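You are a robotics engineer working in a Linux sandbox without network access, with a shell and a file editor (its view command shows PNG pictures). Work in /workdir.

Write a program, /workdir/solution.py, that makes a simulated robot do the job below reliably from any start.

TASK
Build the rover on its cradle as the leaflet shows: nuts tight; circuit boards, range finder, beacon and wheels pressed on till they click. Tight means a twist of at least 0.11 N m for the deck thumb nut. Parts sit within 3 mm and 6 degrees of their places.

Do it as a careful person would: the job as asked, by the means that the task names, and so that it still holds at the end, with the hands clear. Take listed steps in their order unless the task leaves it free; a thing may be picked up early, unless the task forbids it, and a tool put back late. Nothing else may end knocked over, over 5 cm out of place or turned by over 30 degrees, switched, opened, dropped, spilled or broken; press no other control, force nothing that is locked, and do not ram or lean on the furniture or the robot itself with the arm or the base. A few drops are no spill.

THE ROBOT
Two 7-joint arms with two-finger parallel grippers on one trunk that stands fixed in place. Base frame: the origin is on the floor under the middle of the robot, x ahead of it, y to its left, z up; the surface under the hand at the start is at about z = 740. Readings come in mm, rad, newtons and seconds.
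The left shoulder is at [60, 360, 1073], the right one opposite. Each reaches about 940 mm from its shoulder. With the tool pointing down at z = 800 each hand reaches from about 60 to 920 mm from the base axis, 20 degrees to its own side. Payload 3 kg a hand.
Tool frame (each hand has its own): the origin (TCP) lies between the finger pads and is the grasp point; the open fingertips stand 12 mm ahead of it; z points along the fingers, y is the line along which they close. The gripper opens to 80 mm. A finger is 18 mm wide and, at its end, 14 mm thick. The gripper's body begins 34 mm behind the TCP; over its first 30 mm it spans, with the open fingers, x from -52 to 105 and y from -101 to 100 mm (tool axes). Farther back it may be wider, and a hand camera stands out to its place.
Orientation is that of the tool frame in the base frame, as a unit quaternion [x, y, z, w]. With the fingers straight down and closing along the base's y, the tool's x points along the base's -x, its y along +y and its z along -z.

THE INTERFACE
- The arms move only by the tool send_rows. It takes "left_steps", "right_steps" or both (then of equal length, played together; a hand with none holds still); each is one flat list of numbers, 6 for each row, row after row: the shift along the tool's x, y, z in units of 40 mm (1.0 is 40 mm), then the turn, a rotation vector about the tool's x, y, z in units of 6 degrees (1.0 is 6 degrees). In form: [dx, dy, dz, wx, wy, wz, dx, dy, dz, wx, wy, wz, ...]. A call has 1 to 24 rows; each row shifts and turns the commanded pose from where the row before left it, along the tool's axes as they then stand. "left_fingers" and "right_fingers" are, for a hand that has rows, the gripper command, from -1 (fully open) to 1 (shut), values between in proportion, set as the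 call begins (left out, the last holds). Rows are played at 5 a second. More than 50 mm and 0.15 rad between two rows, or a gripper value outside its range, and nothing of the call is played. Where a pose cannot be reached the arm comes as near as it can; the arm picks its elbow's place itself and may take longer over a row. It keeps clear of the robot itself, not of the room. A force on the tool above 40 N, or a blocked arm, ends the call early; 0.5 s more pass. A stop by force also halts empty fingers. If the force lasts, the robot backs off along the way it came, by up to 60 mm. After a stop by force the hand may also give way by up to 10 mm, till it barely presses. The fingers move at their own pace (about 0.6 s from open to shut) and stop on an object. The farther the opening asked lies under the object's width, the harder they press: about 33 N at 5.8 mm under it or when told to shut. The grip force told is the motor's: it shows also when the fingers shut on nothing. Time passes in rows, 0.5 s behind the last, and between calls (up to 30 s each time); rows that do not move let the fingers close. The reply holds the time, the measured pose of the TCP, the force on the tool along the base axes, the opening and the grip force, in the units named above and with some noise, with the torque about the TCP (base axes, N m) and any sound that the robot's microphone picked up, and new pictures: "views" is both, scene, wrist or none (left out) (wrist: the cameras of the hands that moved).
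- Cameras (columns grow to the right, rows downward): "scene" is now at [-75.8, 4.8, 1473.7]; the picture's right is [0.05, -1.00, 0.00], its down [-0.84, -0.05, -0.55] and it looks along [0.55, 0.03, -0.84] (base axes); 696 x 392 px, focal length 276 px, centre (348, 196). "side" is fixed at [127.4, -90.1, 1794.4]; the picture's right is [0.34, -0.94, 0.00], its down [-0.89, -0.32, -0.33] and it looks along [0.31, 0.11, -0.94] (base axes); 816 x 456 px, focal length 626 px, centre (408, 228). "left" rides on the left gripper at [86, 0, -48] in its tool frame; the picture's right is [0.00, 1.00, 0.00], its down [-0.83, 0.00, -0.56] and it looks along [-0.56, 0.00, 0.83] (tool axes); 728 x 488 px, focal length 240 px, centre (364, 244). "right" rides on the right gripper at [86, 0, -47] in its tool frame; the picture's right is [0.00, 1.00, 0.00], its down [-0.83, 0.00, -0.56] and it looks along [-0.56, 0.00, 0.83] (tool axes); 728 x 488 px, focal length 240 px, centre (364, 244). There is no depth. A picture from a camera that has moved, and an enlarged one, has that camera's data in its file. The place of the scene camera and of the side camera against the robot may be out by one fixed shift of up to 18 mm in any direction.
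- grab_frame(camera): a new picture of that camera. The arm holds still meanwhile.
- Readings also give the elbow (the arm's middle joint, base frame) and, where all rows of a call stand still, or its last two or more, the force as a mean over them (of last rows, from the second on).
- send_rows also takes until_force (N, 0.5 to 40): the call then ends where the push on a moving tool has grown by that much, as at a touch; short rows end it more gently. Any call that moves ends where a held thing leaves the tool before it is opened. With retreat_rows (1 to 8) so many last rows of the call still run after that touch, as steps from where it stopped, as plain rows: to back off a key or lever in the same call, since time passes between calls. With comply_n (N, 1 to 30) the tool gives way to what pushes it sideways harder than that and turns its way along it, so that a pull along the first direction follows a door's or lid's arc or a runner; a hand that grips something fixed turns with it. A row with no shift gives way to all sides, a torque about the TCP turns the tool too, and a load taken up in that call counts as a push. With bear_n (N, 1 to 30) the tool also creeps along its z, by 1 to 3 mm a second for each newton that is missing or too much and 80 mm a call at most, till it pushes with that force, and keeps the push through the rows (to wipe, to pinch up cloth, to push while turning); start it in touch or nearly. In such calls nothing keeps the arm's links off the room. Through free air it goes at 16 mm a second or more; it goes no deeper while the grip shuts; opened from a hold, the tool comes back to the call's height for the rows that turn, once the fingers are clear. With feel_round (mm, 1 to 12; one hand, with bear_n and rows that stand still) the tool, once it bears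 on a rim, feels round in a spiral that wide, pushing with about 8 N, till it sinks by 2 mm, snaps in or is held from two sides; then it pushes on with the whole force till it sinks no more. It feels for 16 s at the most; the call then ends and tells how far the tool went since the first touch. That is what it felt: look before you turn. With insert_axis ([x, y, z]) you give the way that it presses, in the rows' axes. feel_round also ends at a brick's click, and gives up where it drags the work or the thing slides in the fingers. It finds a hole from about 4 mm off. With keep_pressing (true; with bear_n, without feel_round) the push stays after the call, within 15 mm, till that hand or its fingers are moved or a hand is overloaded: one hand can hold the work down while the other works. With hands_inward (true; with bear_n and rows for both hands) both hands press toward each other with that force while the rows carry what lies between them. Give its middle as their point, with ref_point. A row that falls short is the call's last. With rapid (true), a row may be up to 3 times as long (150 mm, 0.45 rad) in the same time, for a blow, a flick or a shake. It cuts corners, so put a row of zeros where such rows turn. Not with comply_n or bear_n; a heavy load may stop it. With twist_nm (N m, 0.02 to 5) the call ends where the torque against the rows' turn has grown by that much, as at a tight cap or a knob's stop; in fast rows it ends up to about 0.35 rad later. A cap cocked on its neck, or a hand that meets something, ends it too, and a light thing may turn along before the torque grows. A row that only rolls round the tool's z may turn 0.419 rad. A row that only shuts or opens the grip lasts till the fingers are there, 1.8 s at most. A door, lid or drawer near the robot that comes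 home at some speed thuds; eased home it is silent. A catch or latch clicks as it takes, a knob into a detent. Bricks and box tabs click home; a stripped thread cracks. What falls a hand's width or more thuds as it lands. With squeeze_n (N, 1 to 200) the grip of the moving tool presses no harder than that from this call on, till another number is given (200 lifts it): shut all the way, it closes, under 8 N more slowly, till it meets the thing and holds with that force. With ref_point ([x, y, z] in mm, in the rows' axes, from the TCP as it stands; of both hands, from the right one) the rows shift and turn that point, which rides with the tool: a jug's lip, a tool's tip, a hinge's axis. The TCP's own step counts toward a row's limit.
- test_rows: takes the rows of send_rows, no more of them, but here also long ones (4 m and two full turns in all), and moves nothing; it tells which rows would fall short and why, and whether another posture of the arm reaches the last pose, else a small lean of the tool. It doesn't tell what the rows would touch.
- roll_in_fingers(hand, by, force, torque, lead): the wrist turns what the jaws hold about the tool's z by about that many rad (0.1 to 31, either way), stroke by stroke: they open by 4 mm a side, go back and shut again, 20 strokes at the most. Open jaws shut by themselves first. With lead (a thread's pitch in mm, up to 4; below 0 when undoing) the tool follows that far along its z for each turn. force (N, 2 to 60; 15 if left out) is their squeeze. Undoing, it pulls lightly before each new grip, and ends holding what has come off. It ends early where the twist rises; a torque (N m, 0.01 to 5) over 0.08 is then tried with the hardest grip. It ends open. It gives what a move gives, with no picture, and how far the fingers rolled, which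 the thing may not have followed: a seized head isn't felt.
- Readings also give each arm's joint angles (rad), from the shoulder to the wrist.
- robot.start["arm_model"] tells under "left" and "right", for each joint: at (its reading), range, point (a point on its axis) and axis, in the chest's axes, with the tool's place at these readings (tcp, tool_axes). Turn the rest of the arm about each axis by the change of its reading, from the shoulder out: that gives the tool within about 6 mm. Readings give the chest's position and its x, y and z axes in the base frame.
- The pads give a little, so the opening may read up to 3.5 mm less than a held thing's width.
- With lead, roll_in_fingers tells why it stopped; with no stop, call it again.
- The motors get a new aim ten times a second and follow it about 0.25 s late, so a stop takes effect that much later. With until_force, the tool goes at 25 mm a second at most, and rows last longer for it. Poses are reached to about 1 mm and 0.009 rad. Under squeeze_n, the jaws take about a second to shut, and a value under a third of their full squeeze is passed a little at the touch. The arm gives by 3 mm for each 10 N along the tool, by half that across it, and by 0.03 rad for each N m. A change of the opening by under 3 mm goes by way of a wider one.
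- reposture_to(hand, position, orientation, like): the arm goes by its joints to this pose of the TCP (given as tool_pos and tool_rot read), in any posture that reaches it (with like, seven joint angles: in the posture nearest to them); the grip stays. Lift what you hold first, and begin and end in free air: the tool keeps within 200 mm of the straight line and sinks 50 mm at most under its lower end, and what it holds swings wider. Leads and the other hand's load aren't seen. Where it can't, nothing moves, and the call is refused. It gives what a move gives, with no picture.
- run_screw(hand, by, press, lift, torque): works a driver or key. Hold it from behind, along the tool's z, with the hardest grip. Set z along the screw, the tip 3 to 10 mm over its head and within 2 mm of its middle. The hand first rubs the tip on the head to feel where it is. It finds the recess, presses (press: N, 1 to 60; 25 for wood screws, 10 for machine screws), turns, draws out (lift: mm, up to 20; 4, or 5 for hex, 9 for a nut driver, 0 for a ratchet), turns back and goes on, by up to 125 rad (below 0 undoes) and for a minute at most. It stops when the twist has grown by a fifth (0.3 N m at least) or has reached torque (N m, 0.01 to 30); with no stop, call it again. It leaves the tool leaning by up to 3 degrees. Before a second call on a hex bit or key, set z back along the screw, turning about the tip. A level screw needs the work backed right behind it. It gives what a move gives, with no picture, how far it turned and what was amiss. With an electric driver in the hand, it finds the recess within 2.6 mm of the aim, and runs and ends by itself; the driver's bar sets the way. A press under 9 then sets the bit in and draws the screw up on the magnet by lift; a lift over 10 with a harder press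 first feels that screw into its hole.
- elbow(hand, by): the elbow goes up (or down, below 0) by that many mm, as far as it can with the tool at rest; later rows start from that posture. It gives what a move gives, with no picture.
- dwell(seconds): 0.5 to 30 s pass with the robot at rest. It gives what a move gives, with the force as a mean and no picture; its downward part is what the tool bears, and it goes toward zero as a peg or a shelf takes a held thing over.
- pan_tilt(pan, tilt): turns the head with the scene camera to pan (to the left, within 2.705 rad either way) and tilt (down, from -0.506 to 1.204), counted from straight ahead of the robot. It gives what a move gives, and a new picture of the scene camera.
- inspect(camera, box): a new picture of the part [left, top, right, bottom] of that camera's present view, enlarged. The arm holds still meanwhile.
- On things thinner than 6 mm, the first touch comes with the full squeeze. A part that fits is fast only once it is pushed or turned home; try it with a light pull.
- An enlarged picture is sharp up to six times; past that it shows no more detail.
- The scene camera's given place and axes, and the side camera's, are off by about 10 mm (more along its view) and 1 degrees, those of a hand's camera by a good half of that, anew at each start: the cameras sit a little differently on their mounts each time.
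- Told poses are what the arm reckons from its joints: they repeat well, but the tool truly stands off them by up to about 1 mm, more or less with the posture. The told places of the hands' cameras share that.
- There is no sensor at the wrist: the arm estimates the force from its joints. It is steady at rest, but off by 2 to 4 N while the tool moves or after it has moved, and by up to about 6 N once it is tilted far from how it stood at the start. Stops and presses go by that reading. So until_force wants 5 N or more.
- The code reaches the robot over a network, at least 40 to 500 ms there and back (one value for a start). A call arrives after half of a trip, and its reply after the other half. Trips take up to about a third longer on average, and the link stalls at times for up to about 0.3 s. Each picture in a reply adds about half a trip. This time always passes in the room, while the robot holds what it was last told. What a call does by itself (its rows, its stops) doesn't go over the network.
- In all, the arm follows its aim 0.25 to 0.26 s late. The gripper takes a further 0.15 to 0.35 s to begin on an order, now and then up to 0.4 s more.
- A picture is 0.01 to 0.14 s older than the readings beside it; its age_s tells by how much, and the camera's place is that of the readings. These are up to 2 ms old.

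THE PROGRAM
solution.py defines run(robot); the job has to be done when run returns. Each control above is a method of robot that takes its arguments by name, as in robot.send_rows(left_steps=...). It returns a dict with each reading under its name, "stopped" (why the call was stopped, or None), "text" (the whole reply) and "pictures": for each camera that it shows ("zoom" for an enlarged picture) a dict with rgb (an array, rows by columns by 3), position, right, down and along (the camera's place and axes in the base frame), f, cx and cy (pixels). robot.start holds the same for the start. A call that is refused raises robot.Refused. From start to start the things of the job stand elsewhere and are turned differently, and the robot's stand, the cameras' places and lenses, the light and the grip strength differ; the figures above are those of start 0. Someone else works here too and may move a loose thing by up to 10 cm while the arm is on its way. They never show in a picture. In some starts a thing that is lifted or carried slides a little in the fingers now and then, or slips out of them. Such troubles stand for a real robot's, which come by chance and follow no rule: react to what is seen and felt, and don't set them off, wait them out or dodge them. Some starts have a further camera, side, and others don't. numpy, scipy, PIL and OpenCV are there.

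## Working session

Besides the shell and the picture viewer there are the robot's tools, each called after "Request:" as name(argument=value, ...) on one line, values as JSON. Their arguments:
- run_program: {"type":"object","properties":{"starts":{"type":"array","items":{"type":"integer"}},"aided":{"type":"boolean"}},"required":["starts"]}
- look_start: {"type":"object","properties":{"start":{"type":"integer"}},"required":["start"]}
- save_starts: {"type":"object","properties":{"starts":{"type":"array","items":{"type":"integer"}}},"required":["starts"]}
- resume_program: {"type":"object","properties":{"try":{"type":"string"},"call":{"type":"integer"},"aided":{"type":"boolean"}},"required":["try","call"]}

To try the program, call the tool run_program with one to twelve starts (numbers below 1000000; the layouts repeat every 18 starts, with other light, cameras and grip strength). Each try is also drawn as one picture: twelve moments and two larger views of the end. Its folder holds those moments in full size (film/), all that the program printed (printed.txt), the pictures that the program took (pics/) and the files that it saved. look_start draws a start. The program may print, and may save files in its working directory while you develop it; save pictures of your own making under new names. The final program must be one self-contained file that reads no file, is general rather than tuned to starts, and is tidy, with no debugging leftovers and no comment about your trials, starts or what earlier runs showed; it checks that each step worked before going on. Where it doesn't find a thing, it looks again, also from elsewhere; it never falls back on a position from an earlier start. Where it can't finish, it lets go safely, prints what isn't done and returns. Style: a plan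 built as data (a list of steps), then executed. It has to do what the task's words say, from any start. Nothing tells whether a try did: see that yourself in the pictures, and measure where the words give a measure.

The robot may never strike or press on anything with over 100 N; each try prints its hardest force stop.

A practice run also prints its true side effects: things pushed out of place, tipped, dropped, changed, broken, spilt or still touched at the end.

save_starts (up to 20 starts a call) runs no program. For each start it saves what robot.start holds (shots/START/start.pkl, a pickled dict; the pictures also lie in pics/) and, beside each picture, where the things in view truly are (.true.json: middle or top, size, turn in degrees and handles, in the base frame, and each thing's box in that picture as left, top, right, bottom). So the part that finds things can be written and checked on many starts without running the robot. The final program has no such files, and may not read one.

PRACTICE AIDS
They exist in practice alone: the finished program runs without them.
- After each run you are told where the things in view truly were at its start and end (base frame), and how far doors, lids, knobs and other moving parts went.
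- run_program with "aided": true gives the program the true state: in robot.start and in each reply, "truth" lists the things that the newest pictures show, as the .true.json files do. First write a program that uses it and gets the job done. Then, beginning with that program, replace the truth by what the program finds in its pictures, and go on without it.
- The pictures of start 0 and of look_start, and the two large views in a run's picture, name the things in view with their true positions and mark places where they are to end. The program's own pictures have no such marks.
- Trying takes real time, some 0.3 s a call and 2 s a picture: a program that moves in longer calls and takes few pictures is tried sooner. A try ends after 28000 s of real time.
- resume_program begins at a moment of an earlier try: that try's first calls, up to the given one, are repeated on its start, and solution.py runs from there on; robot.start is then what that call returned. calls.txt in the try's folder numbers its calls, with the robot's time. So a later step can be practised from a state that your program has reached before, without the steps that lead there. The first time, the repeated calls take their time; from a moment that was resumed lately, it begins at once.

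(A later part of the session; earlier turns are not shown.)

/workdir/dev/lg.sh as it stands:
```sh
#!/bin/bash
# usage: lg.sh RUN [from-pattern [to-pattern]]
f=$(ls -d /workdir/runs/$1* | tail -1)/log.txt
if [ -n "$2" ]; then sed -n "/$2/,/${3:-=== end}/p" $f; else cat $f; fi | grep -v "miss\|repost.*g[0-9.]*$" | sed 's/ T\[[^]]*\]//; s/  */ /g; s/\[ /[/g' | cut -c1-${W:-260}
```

View /workdir/v/ov.png

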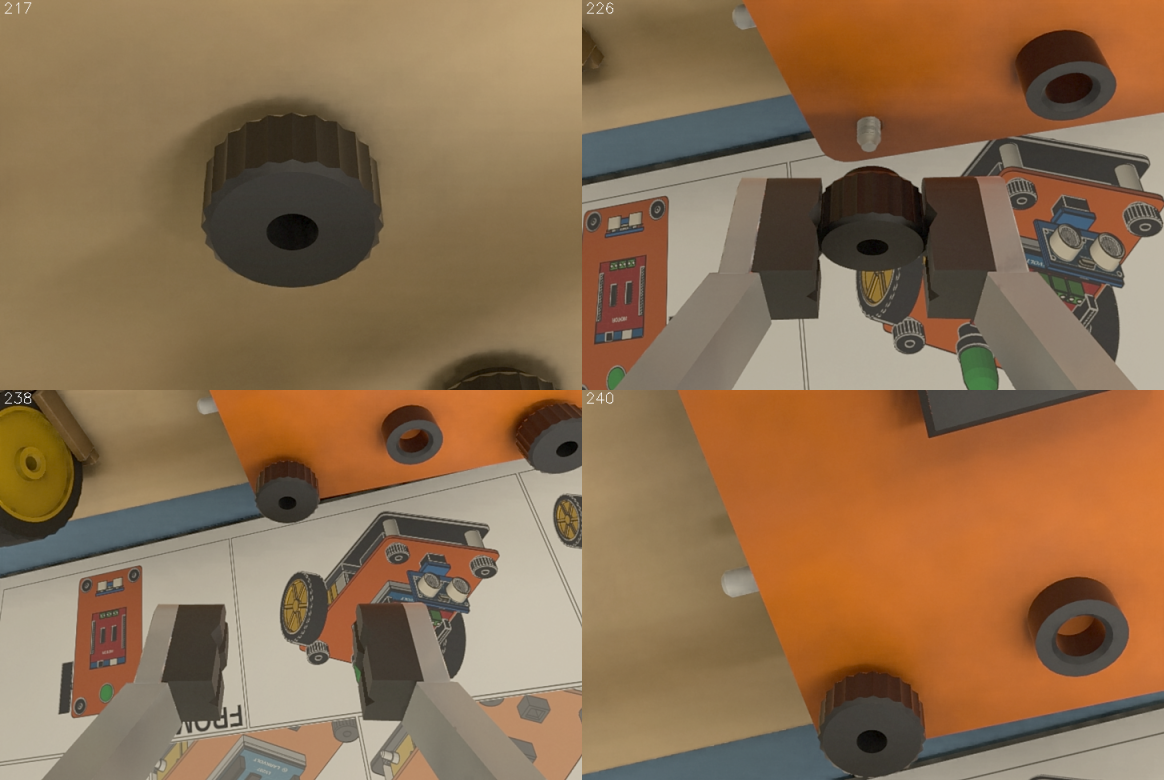

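```bash
cd /workdir; python3 dev/ov.py 015_start106 90 92 99 -s 0.7 -c 3
```

```text
(no output)
```

View /workdir/v/ov.png

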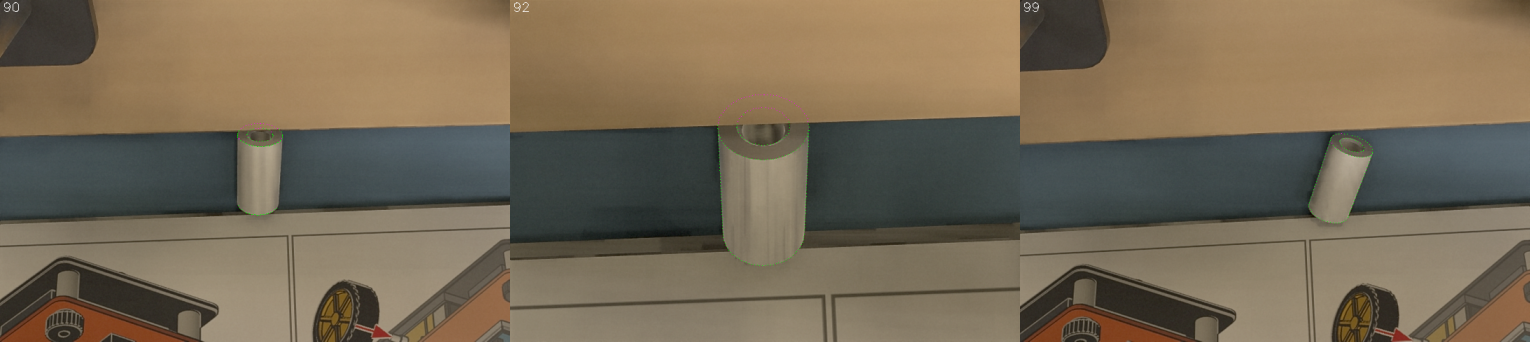

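```bash
cd /workdir; W=200 dev/lg.sh 015_start109 '=== left wheel' | sed -n '2,44p' | cut -c1-215; for r in 102 104 107; do dev/lg.sh 015_start$r '=== left wheel' | grep "until_force\|SEATED\|short" | grep -v "r 1 {\|l 1 {" | cut -c1-200; done
```

```text
 plan left wheel direct=True w=59 take [741.97 102.27 779.83] [180. -0.2 90.1] leave [728.81 15.55 790.03] [179.9 -0.9 89.6] q=[0.48 1.02 -0. 1.22 -0.02 0.91 -1.09] 0.1s
#366 1201s send_r l 1 {'left_fingers': -0.65} -> [741.4, 102.2, 889.8] F[0.1, -0.7, -0.5] w66.0 g0.1
 spot wheel v[367] | 0.57 [739.3 98.34 777.8 ] [90.4 -0.2 0. ]
 plan left wheel direct=True w=59 take [739.3 102.32 779.87] [180. -0.4 90. ] leave [728.81 15.55 790.03] [179.9 -0.9 89.6] q=[0.48 1.02 -0. 1.22 -0.02 0.91 -1.09] 0.1s
#368 1203s send_r l 3 -> [740.1, 103.0, 819.9] F[-0.2, -0.2, -0.9] w66.0 g0.0
 refit wheel v[367, 369] s=0.48 d=[0.07 0.03 0.93] [-0. -2.8 -0. ]
#370 1204s send_r l 1 -> [739.4, 101.1, 803.6] F[1.1, 0.7, -0.4] w66.0 g0.0
#371 1206s send_r l 1 {'until_force': 8} -> [738.9, 103.2, 779.8] F[-1.9, -0.9, -2.0] w66.0 g0.1
#372 1207s send_r l 1 {'left_fingers': 1.0} -> [739.1, 103.2, 780.0] F[-0.6, 0.7, -2.0] w58.8 g42.4
#373 1208s send_r l 3 -> [738.8, 103.1, 839.2] F[0.3, -0.9, -1.5] w58.8 g41.8
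#375 1212s send_r l 1 -> [728.9, 28.2, 824.7] F[0.1, 0.5, -3.3] w58.8 g42.0
 refit wheel v[376] s=0.49 d=[-0.05 -0.03 0.71] [0. -0.2 -0.1]
 rover v[376] s=0.47 d=[0.09 -1.39 -0.09] [-0.2 -0.1 -0.1] at [677.77 -53.71 774.83] [-0.1 0. 0. ]
 refit left motor v[376] s=0.44 d=[0. 0.26 -0.08] [-0. -0. -0.]
#377 1213s send_r l 2 -> [728.9, 30.0, 788.8] F[-0.8, 0.0, -2.5] w58.8 g41.8
 refit wheel v[378] s=0.41 d=[0.01 -0.02 0.03] [0.2 0.1 0.1]
 rover v[376, 378] s=0.41 d=[-0.11 0.19 0.15] [-0.1 -0. -0.3] at [677.66 -53.52 774.98] [-0.3 0. -0.3]
 refit left motor v[376, 378] s=0.25 d=[0.19 0.22 -0.16] [-0. -0. -0.1]
#379 1215s send_r l 1 -> [730.2, 28.1, 787.4] F[0.3, 0.2, -2.0] w58.8 g42.3
#380 1218s send_r l 8 {'until_force': 8} -> [730.6, 16.5, 788.4] F[-0.2, 1.5, -1.6] w58.8 g41.7 heard: snap STOP<row 8 (left hand): the force on the tool changed by as much as was asked> KEY heard
#381 1219s send_r l 1 {'left_fingers': -0.6} -> [730.0, 16.5, 788.5] F[-0.5, -0.3, -2.5] w63.6 g0.0
#382 1220s send_r l 2 -> [729.5, 16.7, 834.2] F[0.3, -1.0, -2.4] w63.6 g0.0
 rover v[383] s=0.23 d=[0. 0. 0.] [0. 0. 0.] at [677.66 -53.52 774.98] [-0.3 0. -0.3]
 refit wheel v[383] s=0.24 d=[0.21 1.48 0.07] [-1.2 0.5 0.1]
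 !! TROUBLE the part is not home
#384 1221s send_r l 2 -> [729.8, 16.2, 874.4] F[-1.4, -0.9, -1.3] w63.6 g0.1
 plan left wheel direct=True w=59 take [729.72 16.04 789.58] [180. 0.6 89.2] leave [729.5 14.49 789.59] [179.7 -0.6 89.1] q=[0.48 1.02 -0. 1.22 -0.01 0.91 -1.1 ] 0.1s
#386 1225s send_r l 8 {'left_fingers': -0.65} -> [729.6, 16.4, 899.8] F[-1.2, 0.3, -1.6] w65.8 g0.0
 spot wheel v[387]
 spot wheel v[388]
 !! TROUBLE the part is not where it was
#390 1231s send_r l 1 {'left_fingers': -1.0} -> [648.6, 236.0, 1071.6] F[0.0, -1.2, -0.9] w79.7 g0.1
#398 1241s send_r r 1 {'right_fingers': -1.0} -> [646.2, -343.1, 1070.9] F[0.0, -0.1, -1.2] w79.7 g0.0
 spot deck v[392, 393]
 spot wheel v[392, 393] | 0.44 [738.72 -202. 778.96] [89.9 -1.1 0.2]
 spot shield v[392, 393]
 spot battery v[392, 393]
 spot controller v[392, 393]
 spot motor v[392, 393]
 spot beacon v[392, 393]
 spot finder v[392, 393]
 spot nut v[392, 393]
 spot spacer v[392, 393] | 0.34 [465.4 -67.69 746.55] [-179.3 68.4 179.5]
#412 1270s send_r l 8 {'until_force': 8} -> [580.8, 23.6, 788.3] F[-0.3, 0.7, -0.4] w59.0 g20.8 STOP<row 6 (left hand): the force on the tool changed by as much as was asked>
 short 6.66 off [0.26 -0.01 0.05] [0.2 -0.1 -0.3]
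#419 1280s send_r l 9 {'until_force': 8} -> [580.3, 17.4, 788.9] F[0.6, 1.7, -0.9] w59.0 g21.3 heard: snap STOP<row 9 (left hand): the force on the tool changed by as much as was asked> KEY heard
 SEATED [0.11 0.33 0.08] [-0.9 0. -0.2]
#439 1308s send_r r 8 {'until_force': 8} -> [580.0, -119.9, 790.9] F[2.2, 0.1, -2.6] w59.0 g21.0 heard: snap STOP<row 8 (right hand): the force on the tool changed by as much as was asked> KEY heard
 SEATED [0.07 -0.73 -0.14] [1.5 -0. -0.2]
#469 1534s send_r r 8 {'until_force': 8} -> [731.8, -83.8, 788.9] F[3.1, 5.1, 1.7] w59.0 g23.4 heard: snap STOP<row 8 (right hand): the force on the tool changed by as much as was asked> KEY heard
 SEATED [0.21 -1.96 -0.25] [-2.8 -0. -0.1]
#489 1567s send_r r 8 {'until_force': 8} -> [732.4, -217.9, 789.6] F[2.7, -3.1, -1.2] w59.0 g22.8 heard: snap KEY heard
 SEATED [-0.19 -0.31 -0.04] [1.3 0. -0.3]
#376 1232s send_r r 8 {'until_force': 8} -> [681.1, -84.0, 790.6] F[1.5, 4.0, 0.3] w58.8 g41.3 heard: snap KEY heard
 SEATED [-0.21 -0.31 0.19] [-1.5 0. 0.4]
#396 1256s send_r r 8 {'until_force': 8} -> [679.3, -219.5, 789.5] F[3.2, -5.9, -2.9] w58.8 g41.8 heard: snap KEY heard
 SEATED [-0.13 -1.16 -0.29] [1.2 0. -0.7]
```

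```bash
cd /workdir; W=200 dev/lg.sh 015_start103 '=== left wheel' 'TROUBLE' | sed -n '2,60p' | cut -c1-215 | grep -v "send_r . [1-3] ->"; grep "^===\|TROUBLE" runs/015_start103/log.txt | tail -22 | cut -c1-60 | uniq
```

```text
 plan left wheel direct=True w=59 take [591.04 153.47 779.87] [180. -0. 90.1] leave [574.77 67.33 789.46] [179.7 -0.5 90. ] q=[0.52 0.59 -0. 2.04 -0.02 0.51 -1.04] 0.1s
#422 1387s send_r l 1 {'left_fingers': -0.65} -> [590.5, 153.5, 889.3] F[1.3, 2.1, 0.2] w66.2 g0.1
 spot wheel v[423] | 0.57 [585.12 149.79 778.6 ] [90.2 -0.8 0.1]
 plan left wheel direct=True w=59 take [585.11 153.78 779.89] [180. -0.2 90.2] leave [574.77 67.33 789.46] [179.7 -0.5 90. ] q=[0.52 0.59 -0. 2.04 -0.02 0.51 -1.04] 0.1s
 refit wheel v[423, 425] s=0.48 d=[-0.03 -0.04 1.67] [0.1 -1.8 0.1]
#427 1392s send_r l 1 {'until_force': 8} -> [584.7, 153.8, 781.2] F[2.5, 0.7, 0.2] w66.2 g0.0
#428 1394s send_r l 1 {'left_fingers': 1.0} -> [584.8, 153.4, 781.1] F[2.1, 0.9, -0.7] w58.8 g44.0
 refit wheel v[432] s=0.45 d=[-0.01 -0.11 -0.23] [0.1 0.2 -0.3]
 rover v[432] s=0.57 d=[-0.14 0.13 0.24] [-0. 0.2 0.3] at [523.68 -1.32 775.21] [-0. 0.1 0.2]
 refit left motor v[432] s=0.55 d=[0.36 -0.09 0. ] [-0. -0. -0.]
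 refit wheel v[434] s=0.43 d=[-0.01 -0.06 -0.07] [-0.2 0.1 0.1]
 rover v[432, 434] s=0.50 d=[0.25 0.28 0.2 ] [0. -0.1 0. ] at [523.93 -1.03 775.41] [-0. -0. 0.2]
 refit left motor v[432, 434] s=0.44 d=[-0.02 -0.31 0.25] [0.1 0.1 0.1]
#436 1403s send_r l 8 {'until_force': 8} -> [575.0, 72.5, 789.7] F[2.9, 2.9, -0.4] w58.8 g43.9 STOP<row 7 (left hand): the force on the tool changed by as much as was asked>
 short 4.99 off [0.24 0. -0.19] [0. 0. -0.2]
#437 1405s send_r l 7 {'until_force': 25} -> [574.9, 67.9, 789.7] F[0.0, 4.1, 0.6] w58.8 g44.1
 short 0.39 off [0.11 0. -0.15] [0. 0. -0.2]
#438 1406s send_r l 4 -> [574.8, 80.0, 789.3] F[2.7, 1.6, -1.1] w58.8 g44.0
 refit wheel v[440] s=0.45 d=[0.03 0.03 0.08] [0.2 -0.1 -0.1]
 rover v[440] s=0.56 d=[0. -1.14 -0.93] [0. -0. -0.1] at [523.93 -2.18 774.48] [0. -0. 0.1]
 refit left motor v[440] s=0.63 d=[-0.1 0.05 0. ] [0. 0. -0.]
 refit wheel v[442] s=0.43 d=[-0.02 0.01 -0.08] [-0.3 0.3 -0. ]
 rover v[440, 442] s=0.46 d=[-0.35 -0.18 -0.02] [-0.1 0.2 -0.1] at [523.58 -2.36 774.46] [-0.1 0.1 -0. ]
 refit left motor v[440, 442] s=0.37 d=[0. 0.04 0.01] [-0. -0. -0.]
#444 1413s send_r l 8 {'until_force': 8} -> [575.3, 73.2, 789.4] F[1.8, 2.2, 0.5] w58.8 g43.8 STOP<row 6 (left hand): the force on the tool changed by as much as was asked>
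 short 7.18 off [0.66 0. 0.59] [-0.1 -0.2 0. ]
 refit wheel v[447] s=0.47 d=[0.01 0. 0.1 ] [0.2 -0.2 0.1]
 rover v[447] s=0.55 d=[0.78 0.2 0.47] [0. -0.1 0.1] at [524.36 -2.15 774.93] [-0. 0. 0.1]
 refit left motor v[447] s=0.61 d=[0.11 -0.01 0. ] [-0. -0. -0.]
 refit wheel v[449] s=0.43 d=[-0.02 -0.04 -0.09] [-0.2 0.1 0.2]
 rover v[447, 449] s=0.46 d=[-0.12 0.59 0.17] [0. -0.1 -0.1] at [524.24 -1.57 775.1 ] [0. -0.1 -0. ]
 refit left motor v[447, 449] s=0.43 d=[-0.08 -0.43 0.35] [0. 0.1 0.1]
#451 1421s send_r l 8 {'until_force': 8} -> [575.7, 73.0, 790.0] F[0.9, 1.3, 1.9] w58.8 g43.6 STOP<row 6 (left hand): the force on the tool changed by as much as was asked>
 short 6.61 off [0.41 0. -0.09] [-0. 0.1 -0.3]
 !! TROUBLE the part does not go in
=== front left nut after call 234 real 1822s cpu 54s
=== front right nut after call 274 real 2452s cpu 60s
=== controller after call 297 real 3038s cpu 63s
=== shield after call 317 real 3094s cpu 67s
=== beacon after call 335 real 3148s cpu 71s
   !! TROUBLE the part does not go in
=== range finder after call 399 real 3479s cpu 78s
=== left wheel after call 419 real 3533s cpu 81s
   !! TROUBLE the part does not go in
   !! TROUBLE the part does not sit right in the fingers
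   !! TROUBLE the part is not where it was
   !! TROUBLE the part does not go in
   !! TROUBLE no grip is within reach
=== end real 4319s cpu 192s
```

```bash
cd /workdir; ls; wc -l src/*.py dev/*.py; cat src/a_geom.py src/b_view.py
```

```text
dev
mont.py
pics
runs
shots
solution.py
src
src_old
src_old2
src_old3
start0
v
   189 src/a_geom.py
   252 src/b_view.py
   141 src/c_parts.py
   252 src/d_find.py
   149 src/e_arm.py
   171 src/f_plan.py
   403 src/g_job.py
    28 dev/colours.py
    55 dev/dlib.py
    20 dev/e1.py
    45 dev/e2.py
    12 dev/e3.py
    54 dev/e4.py
    37 dev/e5.py
   127 dev/hook.py
    65 dev/kin0.py
    26 dev/label.py
    11 dev/layouts.py
    25 dev/m_chassis.py
   113 dev/m_parts.py
    12 dev/nuts.py
    12 dev/nutz.py
    21 dev/ov.py
    12 dev/palette.py
    47 dev/pfit.py
     4 dev/t.py
    37 dev/t_plan.py
    28 dev/t_survey.py
    15 dev/x1.py
    64 dev/xlib.py
  2427 total
import contextlib
import itertools

import cv2
import numpy as np
from scipy.spatial.transform import Rotation

cv2.setNumThreads(1)

# ----------------------------------------------------------------------------
# Frames and solids (mm and degrees; a pose is a 4 x 4 matrix)
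# ----------------------------------------------------------------------------

X, Y, Z = np.eye(3)
inverse = np.linalg.inv
MATERIALS = ["wood", "mat", "black", "yellow", "orange", "red", "green", "blue", "white", "shade", "metal", "hole"]
MAT, WHITE, SHADE, METAL = (MATERIALS.index(name) for name in ("mat", "white", "shade", "metal"))


def frame(place=(0, 0, 0), axes=np.eye(3)):
    pose = np.eye(4)
    pose[:3, :3], pose[:3, 3] = axes, place
    return pose


def shift(x=0.0, y=0.0, z=0.0):
    return frame((x, y, z))


def turn(axis, degrees):
    return frame(axes=Rotation.from_rotvec(np.radians(degrees) * np.asarray(axis, float)).as_matrix())


def moved(pose, points):
    return np.asarray(points) @ pose[:3, :3].T + pose[:3, 3]


def carried(poses, points):
    """The points as each of many poses moves them."""
    return points @ poses[:, :3, :3].transpose(0, 2, 1) + poses[:, None, :3, 3]


def nudged(pose, twist):
    """The pose shifted by twist[:3] and turned about its own origin by twist[3:] (rad)."""
    return frame(pose[:3, 3] + twist[:3], Rotation.from_rotvec(twist[3:]).as_matrix() @ pose[:3, :3])


def twist_between(a, b):
    return np.r_[b[:3, 3] - a[:3, 3], Rotation.from_matrix(b[:3, :3] @ a[:3, :3].T).as_rotvec()]


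def gap(a, b):
    """Distance and angle between two poses."""
    twist = twist_between(a, b)
    return np.linalg.norm(twist[:3]), np.degrees(np.linalg.norm(twist[3:]))


def tilt(pose):
    """How far the pose's z axis leans from the vertical, up or down."""
    return np.degrees(np.arccos(np.minimum(np.abs(pose[..., 2, 2]), 1)))


def unit(v):
    return v / np.maximum(np.linalg.norm(v, axis=-1, keepdims=True), 1e-9)


def lattice(xs, ys):
    return np.stack(np.meshgrid(xs, ys), -1)


def loft(material, rings, axis):
    """A convex solid through rings given as (outline, height along the axis)."""
    points = np.array([np.c_[outline, np.full(len(outline), height)] for outline, height in rings], float)
    return material, np.roll(points, axis + 1, axis=2)


def block(material, x, y, z, axis=2, radius=0.0, bevel=0.0):
    """A box between the given limits, rounded about one axis and bevelled at that axis's ends."""
    (a0, a1), (b0, b1), (low, high) = np.roll([sorted(x), sorted(y), sorted(z)], -axis - 1, axis=0)

    def outline(inset):
        r = max(radius - inset, 0.05) if radius else 0
        k = inset + r
        corners = [(a1 - k, b1 - k), (a0 + k, b1 - k), (a0 + k, b0 + k), (a1 - k, b0 + k)]
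        steps = np.linspace(0, 90, 5 if radius > 2.5 else 2) if radius else [0]
        return [(a + r * np.cos(t), b + r * np.sin(t))
                for i, (a, b) in enumerate(corners) for t in np.radians(90 * i + np.array(steps))]

    levels = [(bevel, low), (0, low + bevel), (0, high - bevel), (bevel, high)] if bevel else [(0, low), (0, high)]
    return loft(material, [(outline(inset), height) for inset, height in levels], axis)


def rod(material, centre, profile, axis=2, sides=24):
    """A turned solid; the profile lists (height, radius) with rising height."""
    t = np.arange(sides) * 2 * np.pi / sides
    circle = np.c_[np.cos(t), np.sin(t)]
    return loft(material, [(np.add(centre, r * circle), height) for height, r in profile], axis)


def placed(pose, solids):
    return [(material, moved(pose, rings)) for material, rings in solids]


class Shape:
    """A union of convex solids, with what is needed to cast rays at it and to find its edges."""

    def __init__(self, solids):
        self.solids = solids
        normals, offsets, materials, ends, faces, self.first = [], [], [], [], [], []
        for material, rings in solids:
            m, n, _ = rings.shape
            ahead = np.roll(rings, -1, axis=1)
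            sides = unit(np.cross(ahead[:-1] - rings[:-1], rings[1:] - rings[:-1])).reshape(-1, 3)
            up = unit(np.cross(rings[0], ahead[0]).sum(0))
            normal = np.vstack([sides, -up, up])
            base = len(materials)
            self.first.append(base)
            normals.append(normal)
            offsets.append((rings.reshape(-1, 3) @ normal.T).max(0))
            materials += [MATERIALS.index(material)] * len(normal)
            band = base + np.arange((m - 1) * n).reshape(m - 1, n)
            stack = np.vstack([np.full(n, base + len(sides)), band, np.full(n, base + len(sides) + 1)])
            ends += [np.stack([rings, ahead], 2).reshape(-1, 2, 3), np.stack([rings[:-1], rings[1:]], 2).reshape(-1, 2, 3)]
            faces += [np.stack([stack[:-1], stack[1:]], 2).reshape(-1, 2),
                      np.stack([np.roll(band, 1, axis=1), band], 2).reshape(-1, 2)]
        self.normals, self.offsets = np.vstack(normals), np.concatenate(offsets)
        self.materials, self.ends, self.faces = np.array(materials), np.vstack(ends), np.vstack(faces)
        self.sharp = (self.normals[self.faces[:, 0]] * self.normals[self.faces[:, 1]]).sum(1) < 0.85
        self.spans = list(zip(self.first, self.first[1:] + [len(materials)]))
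        self.hulls = [rings.reshape(-1, 3) for _, rings in solids]
        self.corners = np.vstack(self.hulls)
        self.low, self.high = self.corners.min(0), self.corners.max(0)
        self.middle, self.radius = (self.low + self.high) / 2, np.linalg.norm(self.high - self.low) / 2
        self.centres = np.array([hull.mean(0) for hull in self.hulls])
        self.radii = np.array([np.linalg.norm(hull - hull.mean(0), axis=1).max() for hull in self.hulls])

    def cast(self, origin, rays):
        """For unit rays from one origin: the distance to the first face hit, and that face (-1: none)."""
        depth, face = np.full(len(rays), np.inf), np.full(len(rays), -1)
        toward = self.centres - origin
        passing = (toward @ rays.T).clip(0) ** 2 >= ((toward ** 2).sum(1) - self.radii ** 2)[:, None]
        for solid in np.flatnonzero(passing.any(1)):
            (a, b), near = self.spans[solid], np.flatnonzero(passing[solid])
            slope = rays[near] @ self.normals[a:b].T
            slope[np.abs(slope) < 1e-9] = 1e-9
            t = (self.offsets[a:b] - self.normals[a:b] @ origin) / slope
            enter = np.where(slope < 0, t, -np.inf)
            which = enter.argmax(1)
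            enter = enter[np.arange(len(near)), which]
            hit = (enter > 0) & (enter < np.where(slope > 0, t, np.inf).min(1)) & (enter < depth[near])
            depth[near[hit]], face[near[hit]] = enter[hit], a + which[hit]
        return depth, face

    def looks(self, faces, pose):
        """The material that each face shows (-1: no face). White counts as shade unless it faces up."""
        material = np.where(faces >= 0, self.materials[faces], -1)
        return np.where((material == WHITE) & (self.normals[faces] @ pose[2, :3] < 0.5), SHADE, material)

    def distance(self, points):
        """Roughly how far each point lies outside the shape (below zero: inside)."""
        return np.maximum.reduceat(points @ self.normals.T - self.offsets, self.first, axis=1).min(1)

    def skin(self, spacing):
        """Points spread over the surface, edges and corners included."""
        found = []
        for _, rings in self.solids:
            middles = rings.mean(1, keepdims=True) + np.zeros_like(rings)
            mesh = np.concatenate([middles[:1], rings, middles[-1:]])
            mesh = np.concatenate([mesh, mesh[:, :1]], 1)
            for axis in (0, 1):
                lengths = np.linalg.norm(np.diff(mesh, axis=axis), axis=2).max(1 - axis)
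                at = np.concatenate([i + np.arange(0, 1, spacing / max(d, spacing)) for i, d in enumerate(lengths)])
                at = np.r_[at, len(lengths)]
                mesh = np.apply_along_axis(lambda line: np.interp(at, np.arange(len(line)), line), axis, mesh)
            found.append(mesh.reshape(-1, 3))
        points = np.vstack(found)
        points = points[np.argsort(-np.linalg.norm(points - self.middle, axis=1))]
        return points[np.unique(np.round(points / spacing * 1.3), axis=0, return_index=True)[1]]

    def outline(self, eye, spacing):
        """Points along the silhouettes and creases as seen from the eye, with the edges' directions."""
        front = (self.normals @ eye > self.offsets)[self.faces]
        ends = self.ends[(front[:, 0] != front[:, 1]) | (front[:, 0] & self.sharp)]
        step = ends[:, 1] - ends[:, 0]
        length = np.linalg.norm(np.cross(step, unit(ends[:, 0] - eye)), axis=1) + 1e-9
        total = np.cumsum(length)
        at = np.arange(spacing / 2, total[-1], max(spacing, total[-1] / 1500))
        i = np.searchsorted(total, at)
        return ends[i, 1] - step[i] * ((total[i] - at) / length[i])[:, None], unit(step[i])


# ----------------------------------------------------------------------------
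# Pictures and the fitting of shapes to them
# ----------------------------------------------------------------------------

# For each material: the scatter of its hue, and its colours from shade to glare. Wood and mat lead with their usual one.
PALETTE = {
    "wood": (0.025, [(145, 115, 74), (205, 166, 110), (105, 82, 50), (72, 55, 33), (60, 41, 20), (42, 31, 17)]),
    "mat": (0.018, [(55, 72, 80), (84, 106, 116), (38, 50, 55), (24, 32, 35)]),
    "black": (0.035, [(11, 12, 11), (16, 13, 9), (29, 23, 14), (31, 29, 26), (41, 35, 27), (56, 53, 49)]),
    "yellow": (0.056, [(68, 45, 7), (73, 51, 16), (83, 54, 4), (154, 112, 15), (165, 122, 31), (172, 134, 50)]),
    "orange": (0.04, [(152, 61, 12), (149, 63, 20), (157, 70, 31), (149, 72, 40), (155, 83, 57), (167, 105, 81), (88, 36, 10)]),
    "red": (0.048, [(71, 22, 16), (103, 22, 16), (97, 26, 20), (114, 44, 38), (114, 59, 53), (134, 95, 86)]),
    "green": (0.06, [(42, 69, 25), (53, 67, 28), (40, 85, 33), (39, 100, 38), (81, 114, 65)]),
    "blue": (0.05, [(22, 35, 49), (38, 43, 51), (18, 52, 75), (27, 52, 71), (36, 67, 106), (56, 79, 111), (75, 90, 109)]),
    "white": (0.03, [(160, 152, 131), (164, 161, 152), (225, 216, 192)]),
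    "shade": (0.024, [(62, 60, 53), (84, 68, 46), (99, 84, 62), (101, 92, 76)]),
    "metal": (0.05, [(45, 42, 36), (81, 80, 74), (106, 84, 55), (125, 112, 87), (203, 196, 177)])}
TO_HUES = np.array([[1 / 3, 1, 0], [1 / 3, -1, -1], [1 / 3, 0, 1]], np.float32)


def tone(rgb):
    return np.log(np.asarray(rgb, np.float32) + 20)


def sample(image, pixels):
    maps = np.asarray(pixels, np.float32).reshape(len(pixels), -1, 2)
    values = cv2.remap(image, maps, None, cv2.INTER_LINEAR, borderMode=cv2.BORDER_REPLICATE)
    return values.reshape(np.shape(pixels)[:-1] + image.shape[2:])


class View:
    """One picture of a hand's camera."""

    def __init__(self, picture, tool, mount, opening):
        self.tool, self.camera, self.opening = tool, tool @ mount, opening
        self.hand = [(PALM, tool)] + [(FINGER, tool @ pose) for pose in finger_poses(opening)]
        self.hiders, self.table = self.hand, None
        self.f, self.centre = picture["f"], np.array([picture["cx"], picture["cy"]]) - 0.5
        self.rgb, self.size = picture["rgb"], np.array(picture["rgb"].shape[1::-1])
        self.tones = cv2.GaussianBlur(tone(self.rgb), (0, 0), 0.9)
        self.grain = 1.5 * np.median(np.abs(np.diff(self.tones[::7], axis=1))) + 0.002

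    def project(self, points):
        local = moved(inverse(self.camera), points)
        return self.centre + self.f * local[..., :2] / np.maximum(local[..., 2:], 1.0)

    def rays(self, pixels):
        flat = (np.asarray(pixels, float) - self.centre) / self.f
        return unit(np.concatenate([flat, np.ones_like(flat[..., :1])], -1)) @ self.camera[:3, :3].T

    def at_height(self, pixels, z):
        rays, eye = self.rays(pixels), self.camera[:3, 3]
        return eye + rays * (z - eye[2]) / np.minimum(rays[..., 2:], -0.02)

    def inside(self, pixels, margin=0):
        return ((pixels >= margin) & (pixels <= self.size - 1 - margin)).all(-1)

    def pixel_size(self, points):
        return moved(inverse(self.camera), points)[..., 2].clip(50).mean() / self.f

    def cast(self, shape, pose, pixels):
        return shape.cast(moved(inverse(pose), self.camera[:3, 3]), self.rays(pixels) @ pose[:3, :3])

    def free_depth(self, pixels):
        """How far each pixel's ray goes before something other than the sought thing stops it."""
        eye, rays, depth = self.camera[:3, 3], self.rays(pixels), np.full(len(pixels), np.inf)
        for shape, pose in self.hiders:
            toward = moved(pose, shape.middle) - eye
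            if (rays @ toward).max(initial=0) ** 2 >= toward @ toward - shape.radius ** 2:
                depth = np.minimum(depth, shape.cast(moved(inverse(pose), eye), rays @ pose[:3, :3])[0])
        return depth

    def covered(self):
        """The pixels that the hand and the known things take up."""
        mask = np.zeros(self.size[::-1], np.uint8)
        for shape, pose in self.hiders:
            for hull in shape.hulls:
                pixels = self.project(moved(pose, hull)).clip(-9000, 9000).astype(np.int32)
                if (moved(inverse(self.camera) @ pose, hull)[:, 2] > 1).any():
                    cv2.fillConvexPoly(mask, cv2.convexHull(pixels), 1)
        return cv2.dilate(mask, np.ones((5, 5), np.uint8))

    def sort_colours(self, ground, light):
        """Judges the light by the wood and mat among the ground points, then rates each colour in the picture."""
        pixels = self.project(ground)
        pixels = pixels[self.inside(pixels)][:30000]
        usual = tone([PALETTE[name][1][0] for name in ("wood", "mat")])
        lights = (sample(self.tones, pixels)[:, None] - usual).reshape(-1, 3) if len(pixels) else np.zeros((0, 3))
        for tolerance in (0.15, 0.08, 0.05):
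            alike = lights[np.linalg.norm((lights - light) @ TO_HUES[:, 1:], axis=1) < tolerance]
            if len(alike) > 0.05 * len(pixels):
                light = np.median(alike @ TO_HUES, axis=0) @ np.linalg.inv(TO_HUES)
        levels = ((cv2.GaussianBlur(self.tones, (0, 0), 0.8) - tone(0)) / 0.025).astype(np.int32)
        codes = (levels[..., 0] << 14) + (levels[..., 1] << 7) + levels[..., 2]
        present = np.bincount(codes.ravel()) > 0
        self.codes = (np.cumsum(present, dtype=np.int32) - 1)[codes]
        hues = ((((np.flatnonzero(present)[:, None] >> [14, 7, 0]) & 127) + 0.5) * 0.025 + tone(0)) @ TO_HUES
        density = []
        for scatter, colours in PALETTE.values():
            scatter = np.hypot(scatter, 0.015 + self.grain)
            apart = (hues[:, None] - np.minimum(tone(colours) + light, tone(255)) @ TO_HUES) / [0.22, scatter, scatter]
            density.append((1 + (apart ** 2).sum(2).min(1) / 8) ** -5.5 * (0.04 / scatter) ** 2)
        density = np.array(density)
        rivalry = np.where(np.arange(len(density)) <= MAT, 2.0, 0.3)[:, None] * density
        rivals = np.array([np.delete(rivalry, [i, METAL], 0).max(0) for i in range(len(density))])
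        self.table = np.vstack([density / (density + rivals + 0.002), np.full(len(hues), 0.5)]).T.astype(np.float32)
        self.table[:, SHADE] = self.table[:, [WHITE, SHADE]].max(1)
        self.table[:, METAL] = 0.6 * (density[METAL] / (density[METAL] + 0.01)) * (1 - 0.5 * self.table[:, :2].max(1))
        return light

    def likeness(self, pixels, material=slice(None)):
        """From 0 to 1: how much the pixels look like a material, or like each."""
        x, y = np.moveaxis(np.round(pixels).clip(0, self.size - 1).astype(int), -1, 0)
        return self.table[self.codes[y, x], material]


def doubt(across, up, tilt, yaw, axes=np.eye(3)):
    """The covariance of a pose that is known to within so many mm and degrees; across and tilt may be pairs."""
    spread = np.kron(np.eye(2), axes) * np.r_[np.ones(2) * across, up, np.radians(np.r_[np.ones(2) * tilt, yaw])]
    return spread @ spread.T


class Edges:
    """The visible edge points of a shape in a view, each with the picture's edges found beside it."""

    def __init__(self, view, shape, pose, reach):
        self.view = view
        eye = view.camera[:3, 3]
        scale = view.pixel_size(moved(pose, shape.corners))
        points, along = shape.outline(moved(inverse(pose), eye), 4 * scale)
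        world = moved(pose, points)
        pixels = view.project(world)
        world, along, pixels = (values[view.inside(pixels, 3)] for values in (world, along, pixels))
        across = unit(view.project(world + 0.1 * along @ pose[:3, :3].T) - pixels)[:, ::-1] * [1, -1]
        distance = np.linalg.norm(world - eye, axis=1)
        (depth_a, face_a), (depth_b, face_b) = (view.cast(shape, pose, pixels + s * across) for s in (-0.8, 0.8))
        kinds = shape.looks(np.c_[face_a, face_b], pose)
        creased = (shape.normals[face_a] * shape.normals[face_b]).sum(1) < 0.9
        keep = np.maximum(depth_a, depth_b) > distance - 0.4 - 3 * scale
        keep &= np.where((kinds < 0).any(1), (kinds >= 0).any(1), creased | (shape.materials[face_a] != shape.materials[face_b]))
        for s in (-1, 1):
            keep[keep] = view.free_depth(pixels[keep] + s * across[keep] * (2 + 0.3 / scale)) > distance[keep] - 1.5
        self.points, self.across, self.kinds, self.count = world[keep], across[keep], kinds[keep], keep.sum()
        if self.count:
            local = moved(inverse(view.camera), self.points)
            self.scale = local[:, 2:] / view.f
            direction = np.c_[self.across, -(self.across * local[:, :2]).sum(1) / local[:, 2]] @ view.camera[:3, :3].T
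            self.slopes = np.c_[direction, np.cross(self.points - pose[:3, 3], direction)]
            self.noise = (0.05 + 0.5 * scale) ** 2 * (1 + self.count / 60)
            self.bias = doubt(0.1, 0.1, 0.1, 0.1)
            self.bias[:3, :3] += np.outer(pose[:3, 3] - eye, pose[:3, 3] - eye) * (0.15 / shape.radius) ** 2
            self.search(pixels[keep], max(reach / scale, 4.0))

    def search(self, pixels, reach):
        """Keeps the four likeliest edges on the line across each point."""
        view, across = self.view, self.across
        steps = np.arange(-np.ceil(reach) - 2, np.ceil(reach) + 3)
        line = pixels[:, None] + steps[:, None] * across[:, None]
        aside = (across[:, ::-1] * [1, -1])[:, None]
        tones = sum(sample(view.tones, line + k * aside) for k in (-2, 0, 2)) / 3
        slope = np.linalg.norm(tones[:, 2:] - tones[:, :-2], axis=2) / 2
        before, here, after = slope[:, :-2], slope[:, 1:-1], slope[:, 2:]
        peak = (here > before) & (here >= after)
        offsets = steps[2:-2] + np.where(peak, 0.5 * (after - before) / np.maximum(2 * here - before - after, 1e-6), 0)
        strength = (here - 1.5 * view.grain).clip(0)
        strength = peak * strength / (strength + 0.03) * view.inside(line[:, 2:-2], 2)
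        strength *= np.minimum(1, 1.5 * here / cv2.dilate(here, np.ones((1, 9), np.uint8)).clip(1e-6))
        if view.table is not None:
            strength *= self.colour_support(line[:, 2:-2])
        best = np.argsort(-strength * np.exp(-0.5 * (offsets / reach) ** 2), axis=1)[:, :4]
        self.strength = np.take_along_axis(strength, best, 1)
        self.offsets = np.take_along_axis(offsets, best, 1) * self.scale

    def colour_support(self, line):
        """How well the colours on both sides of each place on the lines suit the expected materials."""
        support = np.ones(line.shape[:2])
        for side, sign in enumerate((-1, 1)):
            own, other = self.kinds[:, [side]], self.kinds[:, [1 - side]]
            pixels = line + sign * 3 * self.across[:, None]
            support *= np.where(own >= 0, np.minimum(1, 0.25 + 1.5 * self.view.likeness(pixels, own)),
                                1 - 0.6 * self.view.likeness(pixels, other) * (other < METAL))
        return support

    def match(self, twists, spread):
        """For each twist of the pose and each point: the miss in mm that is left, and how well it is borne out."""
        miss = self.offsets - (twists @ self.slopes.T)[..., None]
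        share = self.strength * np.exp(-0.5 * (miss / np.maximum(spread, 0.9 * self.scale)) ** 2)
        total = share.sum(2)
        return (share * miss).sum(2) / (total + 1e-9), total / (total + 0.25)


def fit(sights, pose, covariance, reach, expected=None):
    """Draws the pose to where the shapes' edges are in the views; sights lists (view, shape).

    Each stage halves the reach, and follows several first guesses side by side.
    Gives the pose and the share of the edges that the pictures bear out.
    """
    expected, prior, support = pose if expected is None else expected, inverse(covariance), 0.0
    around = np.radians(range(0, 360, 45))
    guesses = np.zeros((len(around) + 1, 6))
    guesses[1:, :3] = np.c_[np.cos(around), np.sin(around)] @ sights[-1][0].camera[:3, :2].T
    for span in reach / 2 ** np.arange(np.ceil(np.log2(max(reach / 0.6, 1))) + 1):
        seen = [edges for edges in (Edges(view, shape, pose, span) for view, shape in sights) if edges.count > 5]
        if not seen:
            break
        twists, home = 0.6 * span * guesses, twist_between(pose, expected)
        for spread in span * np.array([0.5, 0.4, 0.3, 0.25, 0.2, 0.2]):
            information, pull = prior, ((home - twists) @ prior)[..., None]
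            for edges in seen:
                miss, weight = edges.match(twists, spread)
                weighted = edges.slopes.T * weight[:, None] / edges.noise
                sure = weighted @ edges.slopes
                damping = inverse(np.eye(6) + sure @ edges.bias)
                information, pull = information + damping @ sure, pull + damping @ (weighted @ miss[..., None])
            twists = twists + np.linalg.solve(information, pull)[..., 0]
        supports = np.hstack([edges.match(twists, max(0.15 * span, 0.12))[1] for edges in seen]).mean(1)
        supports -= 0.01 * np.log1p(((twists - home) @ prior * (twists - home)).sum(1))
        pose, support = nudged(pose, twists[supports.argmax()]), supports.max()
    return pose, support


def best_fit(sights, pose, covariance, reach, expected=None):
    """The best of several fits that set out from all round the pose."""
    expected = pose if expected is None else expected
    steps = np.vstack([np.zeros(3), np.eye(3), -np.eye(3)]) @ sights[-1][0].tool[:3, :3].T
    return max((fit(sights, shift(*0.8 * reach * step) @ pose, covariance, reach, expected) for step in steps),
               key=lambda result: result[1])


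def belied(view, shape, pose):
    """Whether the view should show the shape at this pose, and does not."""
    edges = Edges(view, shape, pose, 1.0)
    return edges.count > 40 and edges.match(np.zeros((1, 6)), 0.3)[1].mean() < 0.25


def calibrate(views):
    """The camera's true mount, from pictures of the fingers at different openings with the arm at rest."""
    grid = np.arange(-18, 19, 2.0)
    offsets = np.array(list(itertools.product(grid, grid, grid)))
    pad = Shape(FINGER.solids[:1]).skin(4.0)
    greys, score = [cv2.GaussianBlur(view.tones.mean(2), (0, 0), 2) for view in views], 0
    for view, grey in zip(views, greys):
        view.hiders, view.camera = [], inverse(view.tool) @ view.camera
        points = np.vstack([moved(pose, pad) for pose in finger_poses(view.opening)])
        darker = np.max(greys, axis=0) - grey
        score = score + sample(darker.clip(0, 0.5) - grey, view.project(points + offsets[:, None])).mean(1)
    sights = [(view, Shape([solid for pose in finger_poses(view.opening) for solid in placed(pose, FINGER.solids)]))
              for view in views]
    pose, support = fit(sights, shift(*offsets[score.argmax()]), doubt(8, 8, 1.5, 1.5), 4.0)
    return inverse(pose) @ views[0].camera, support
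```

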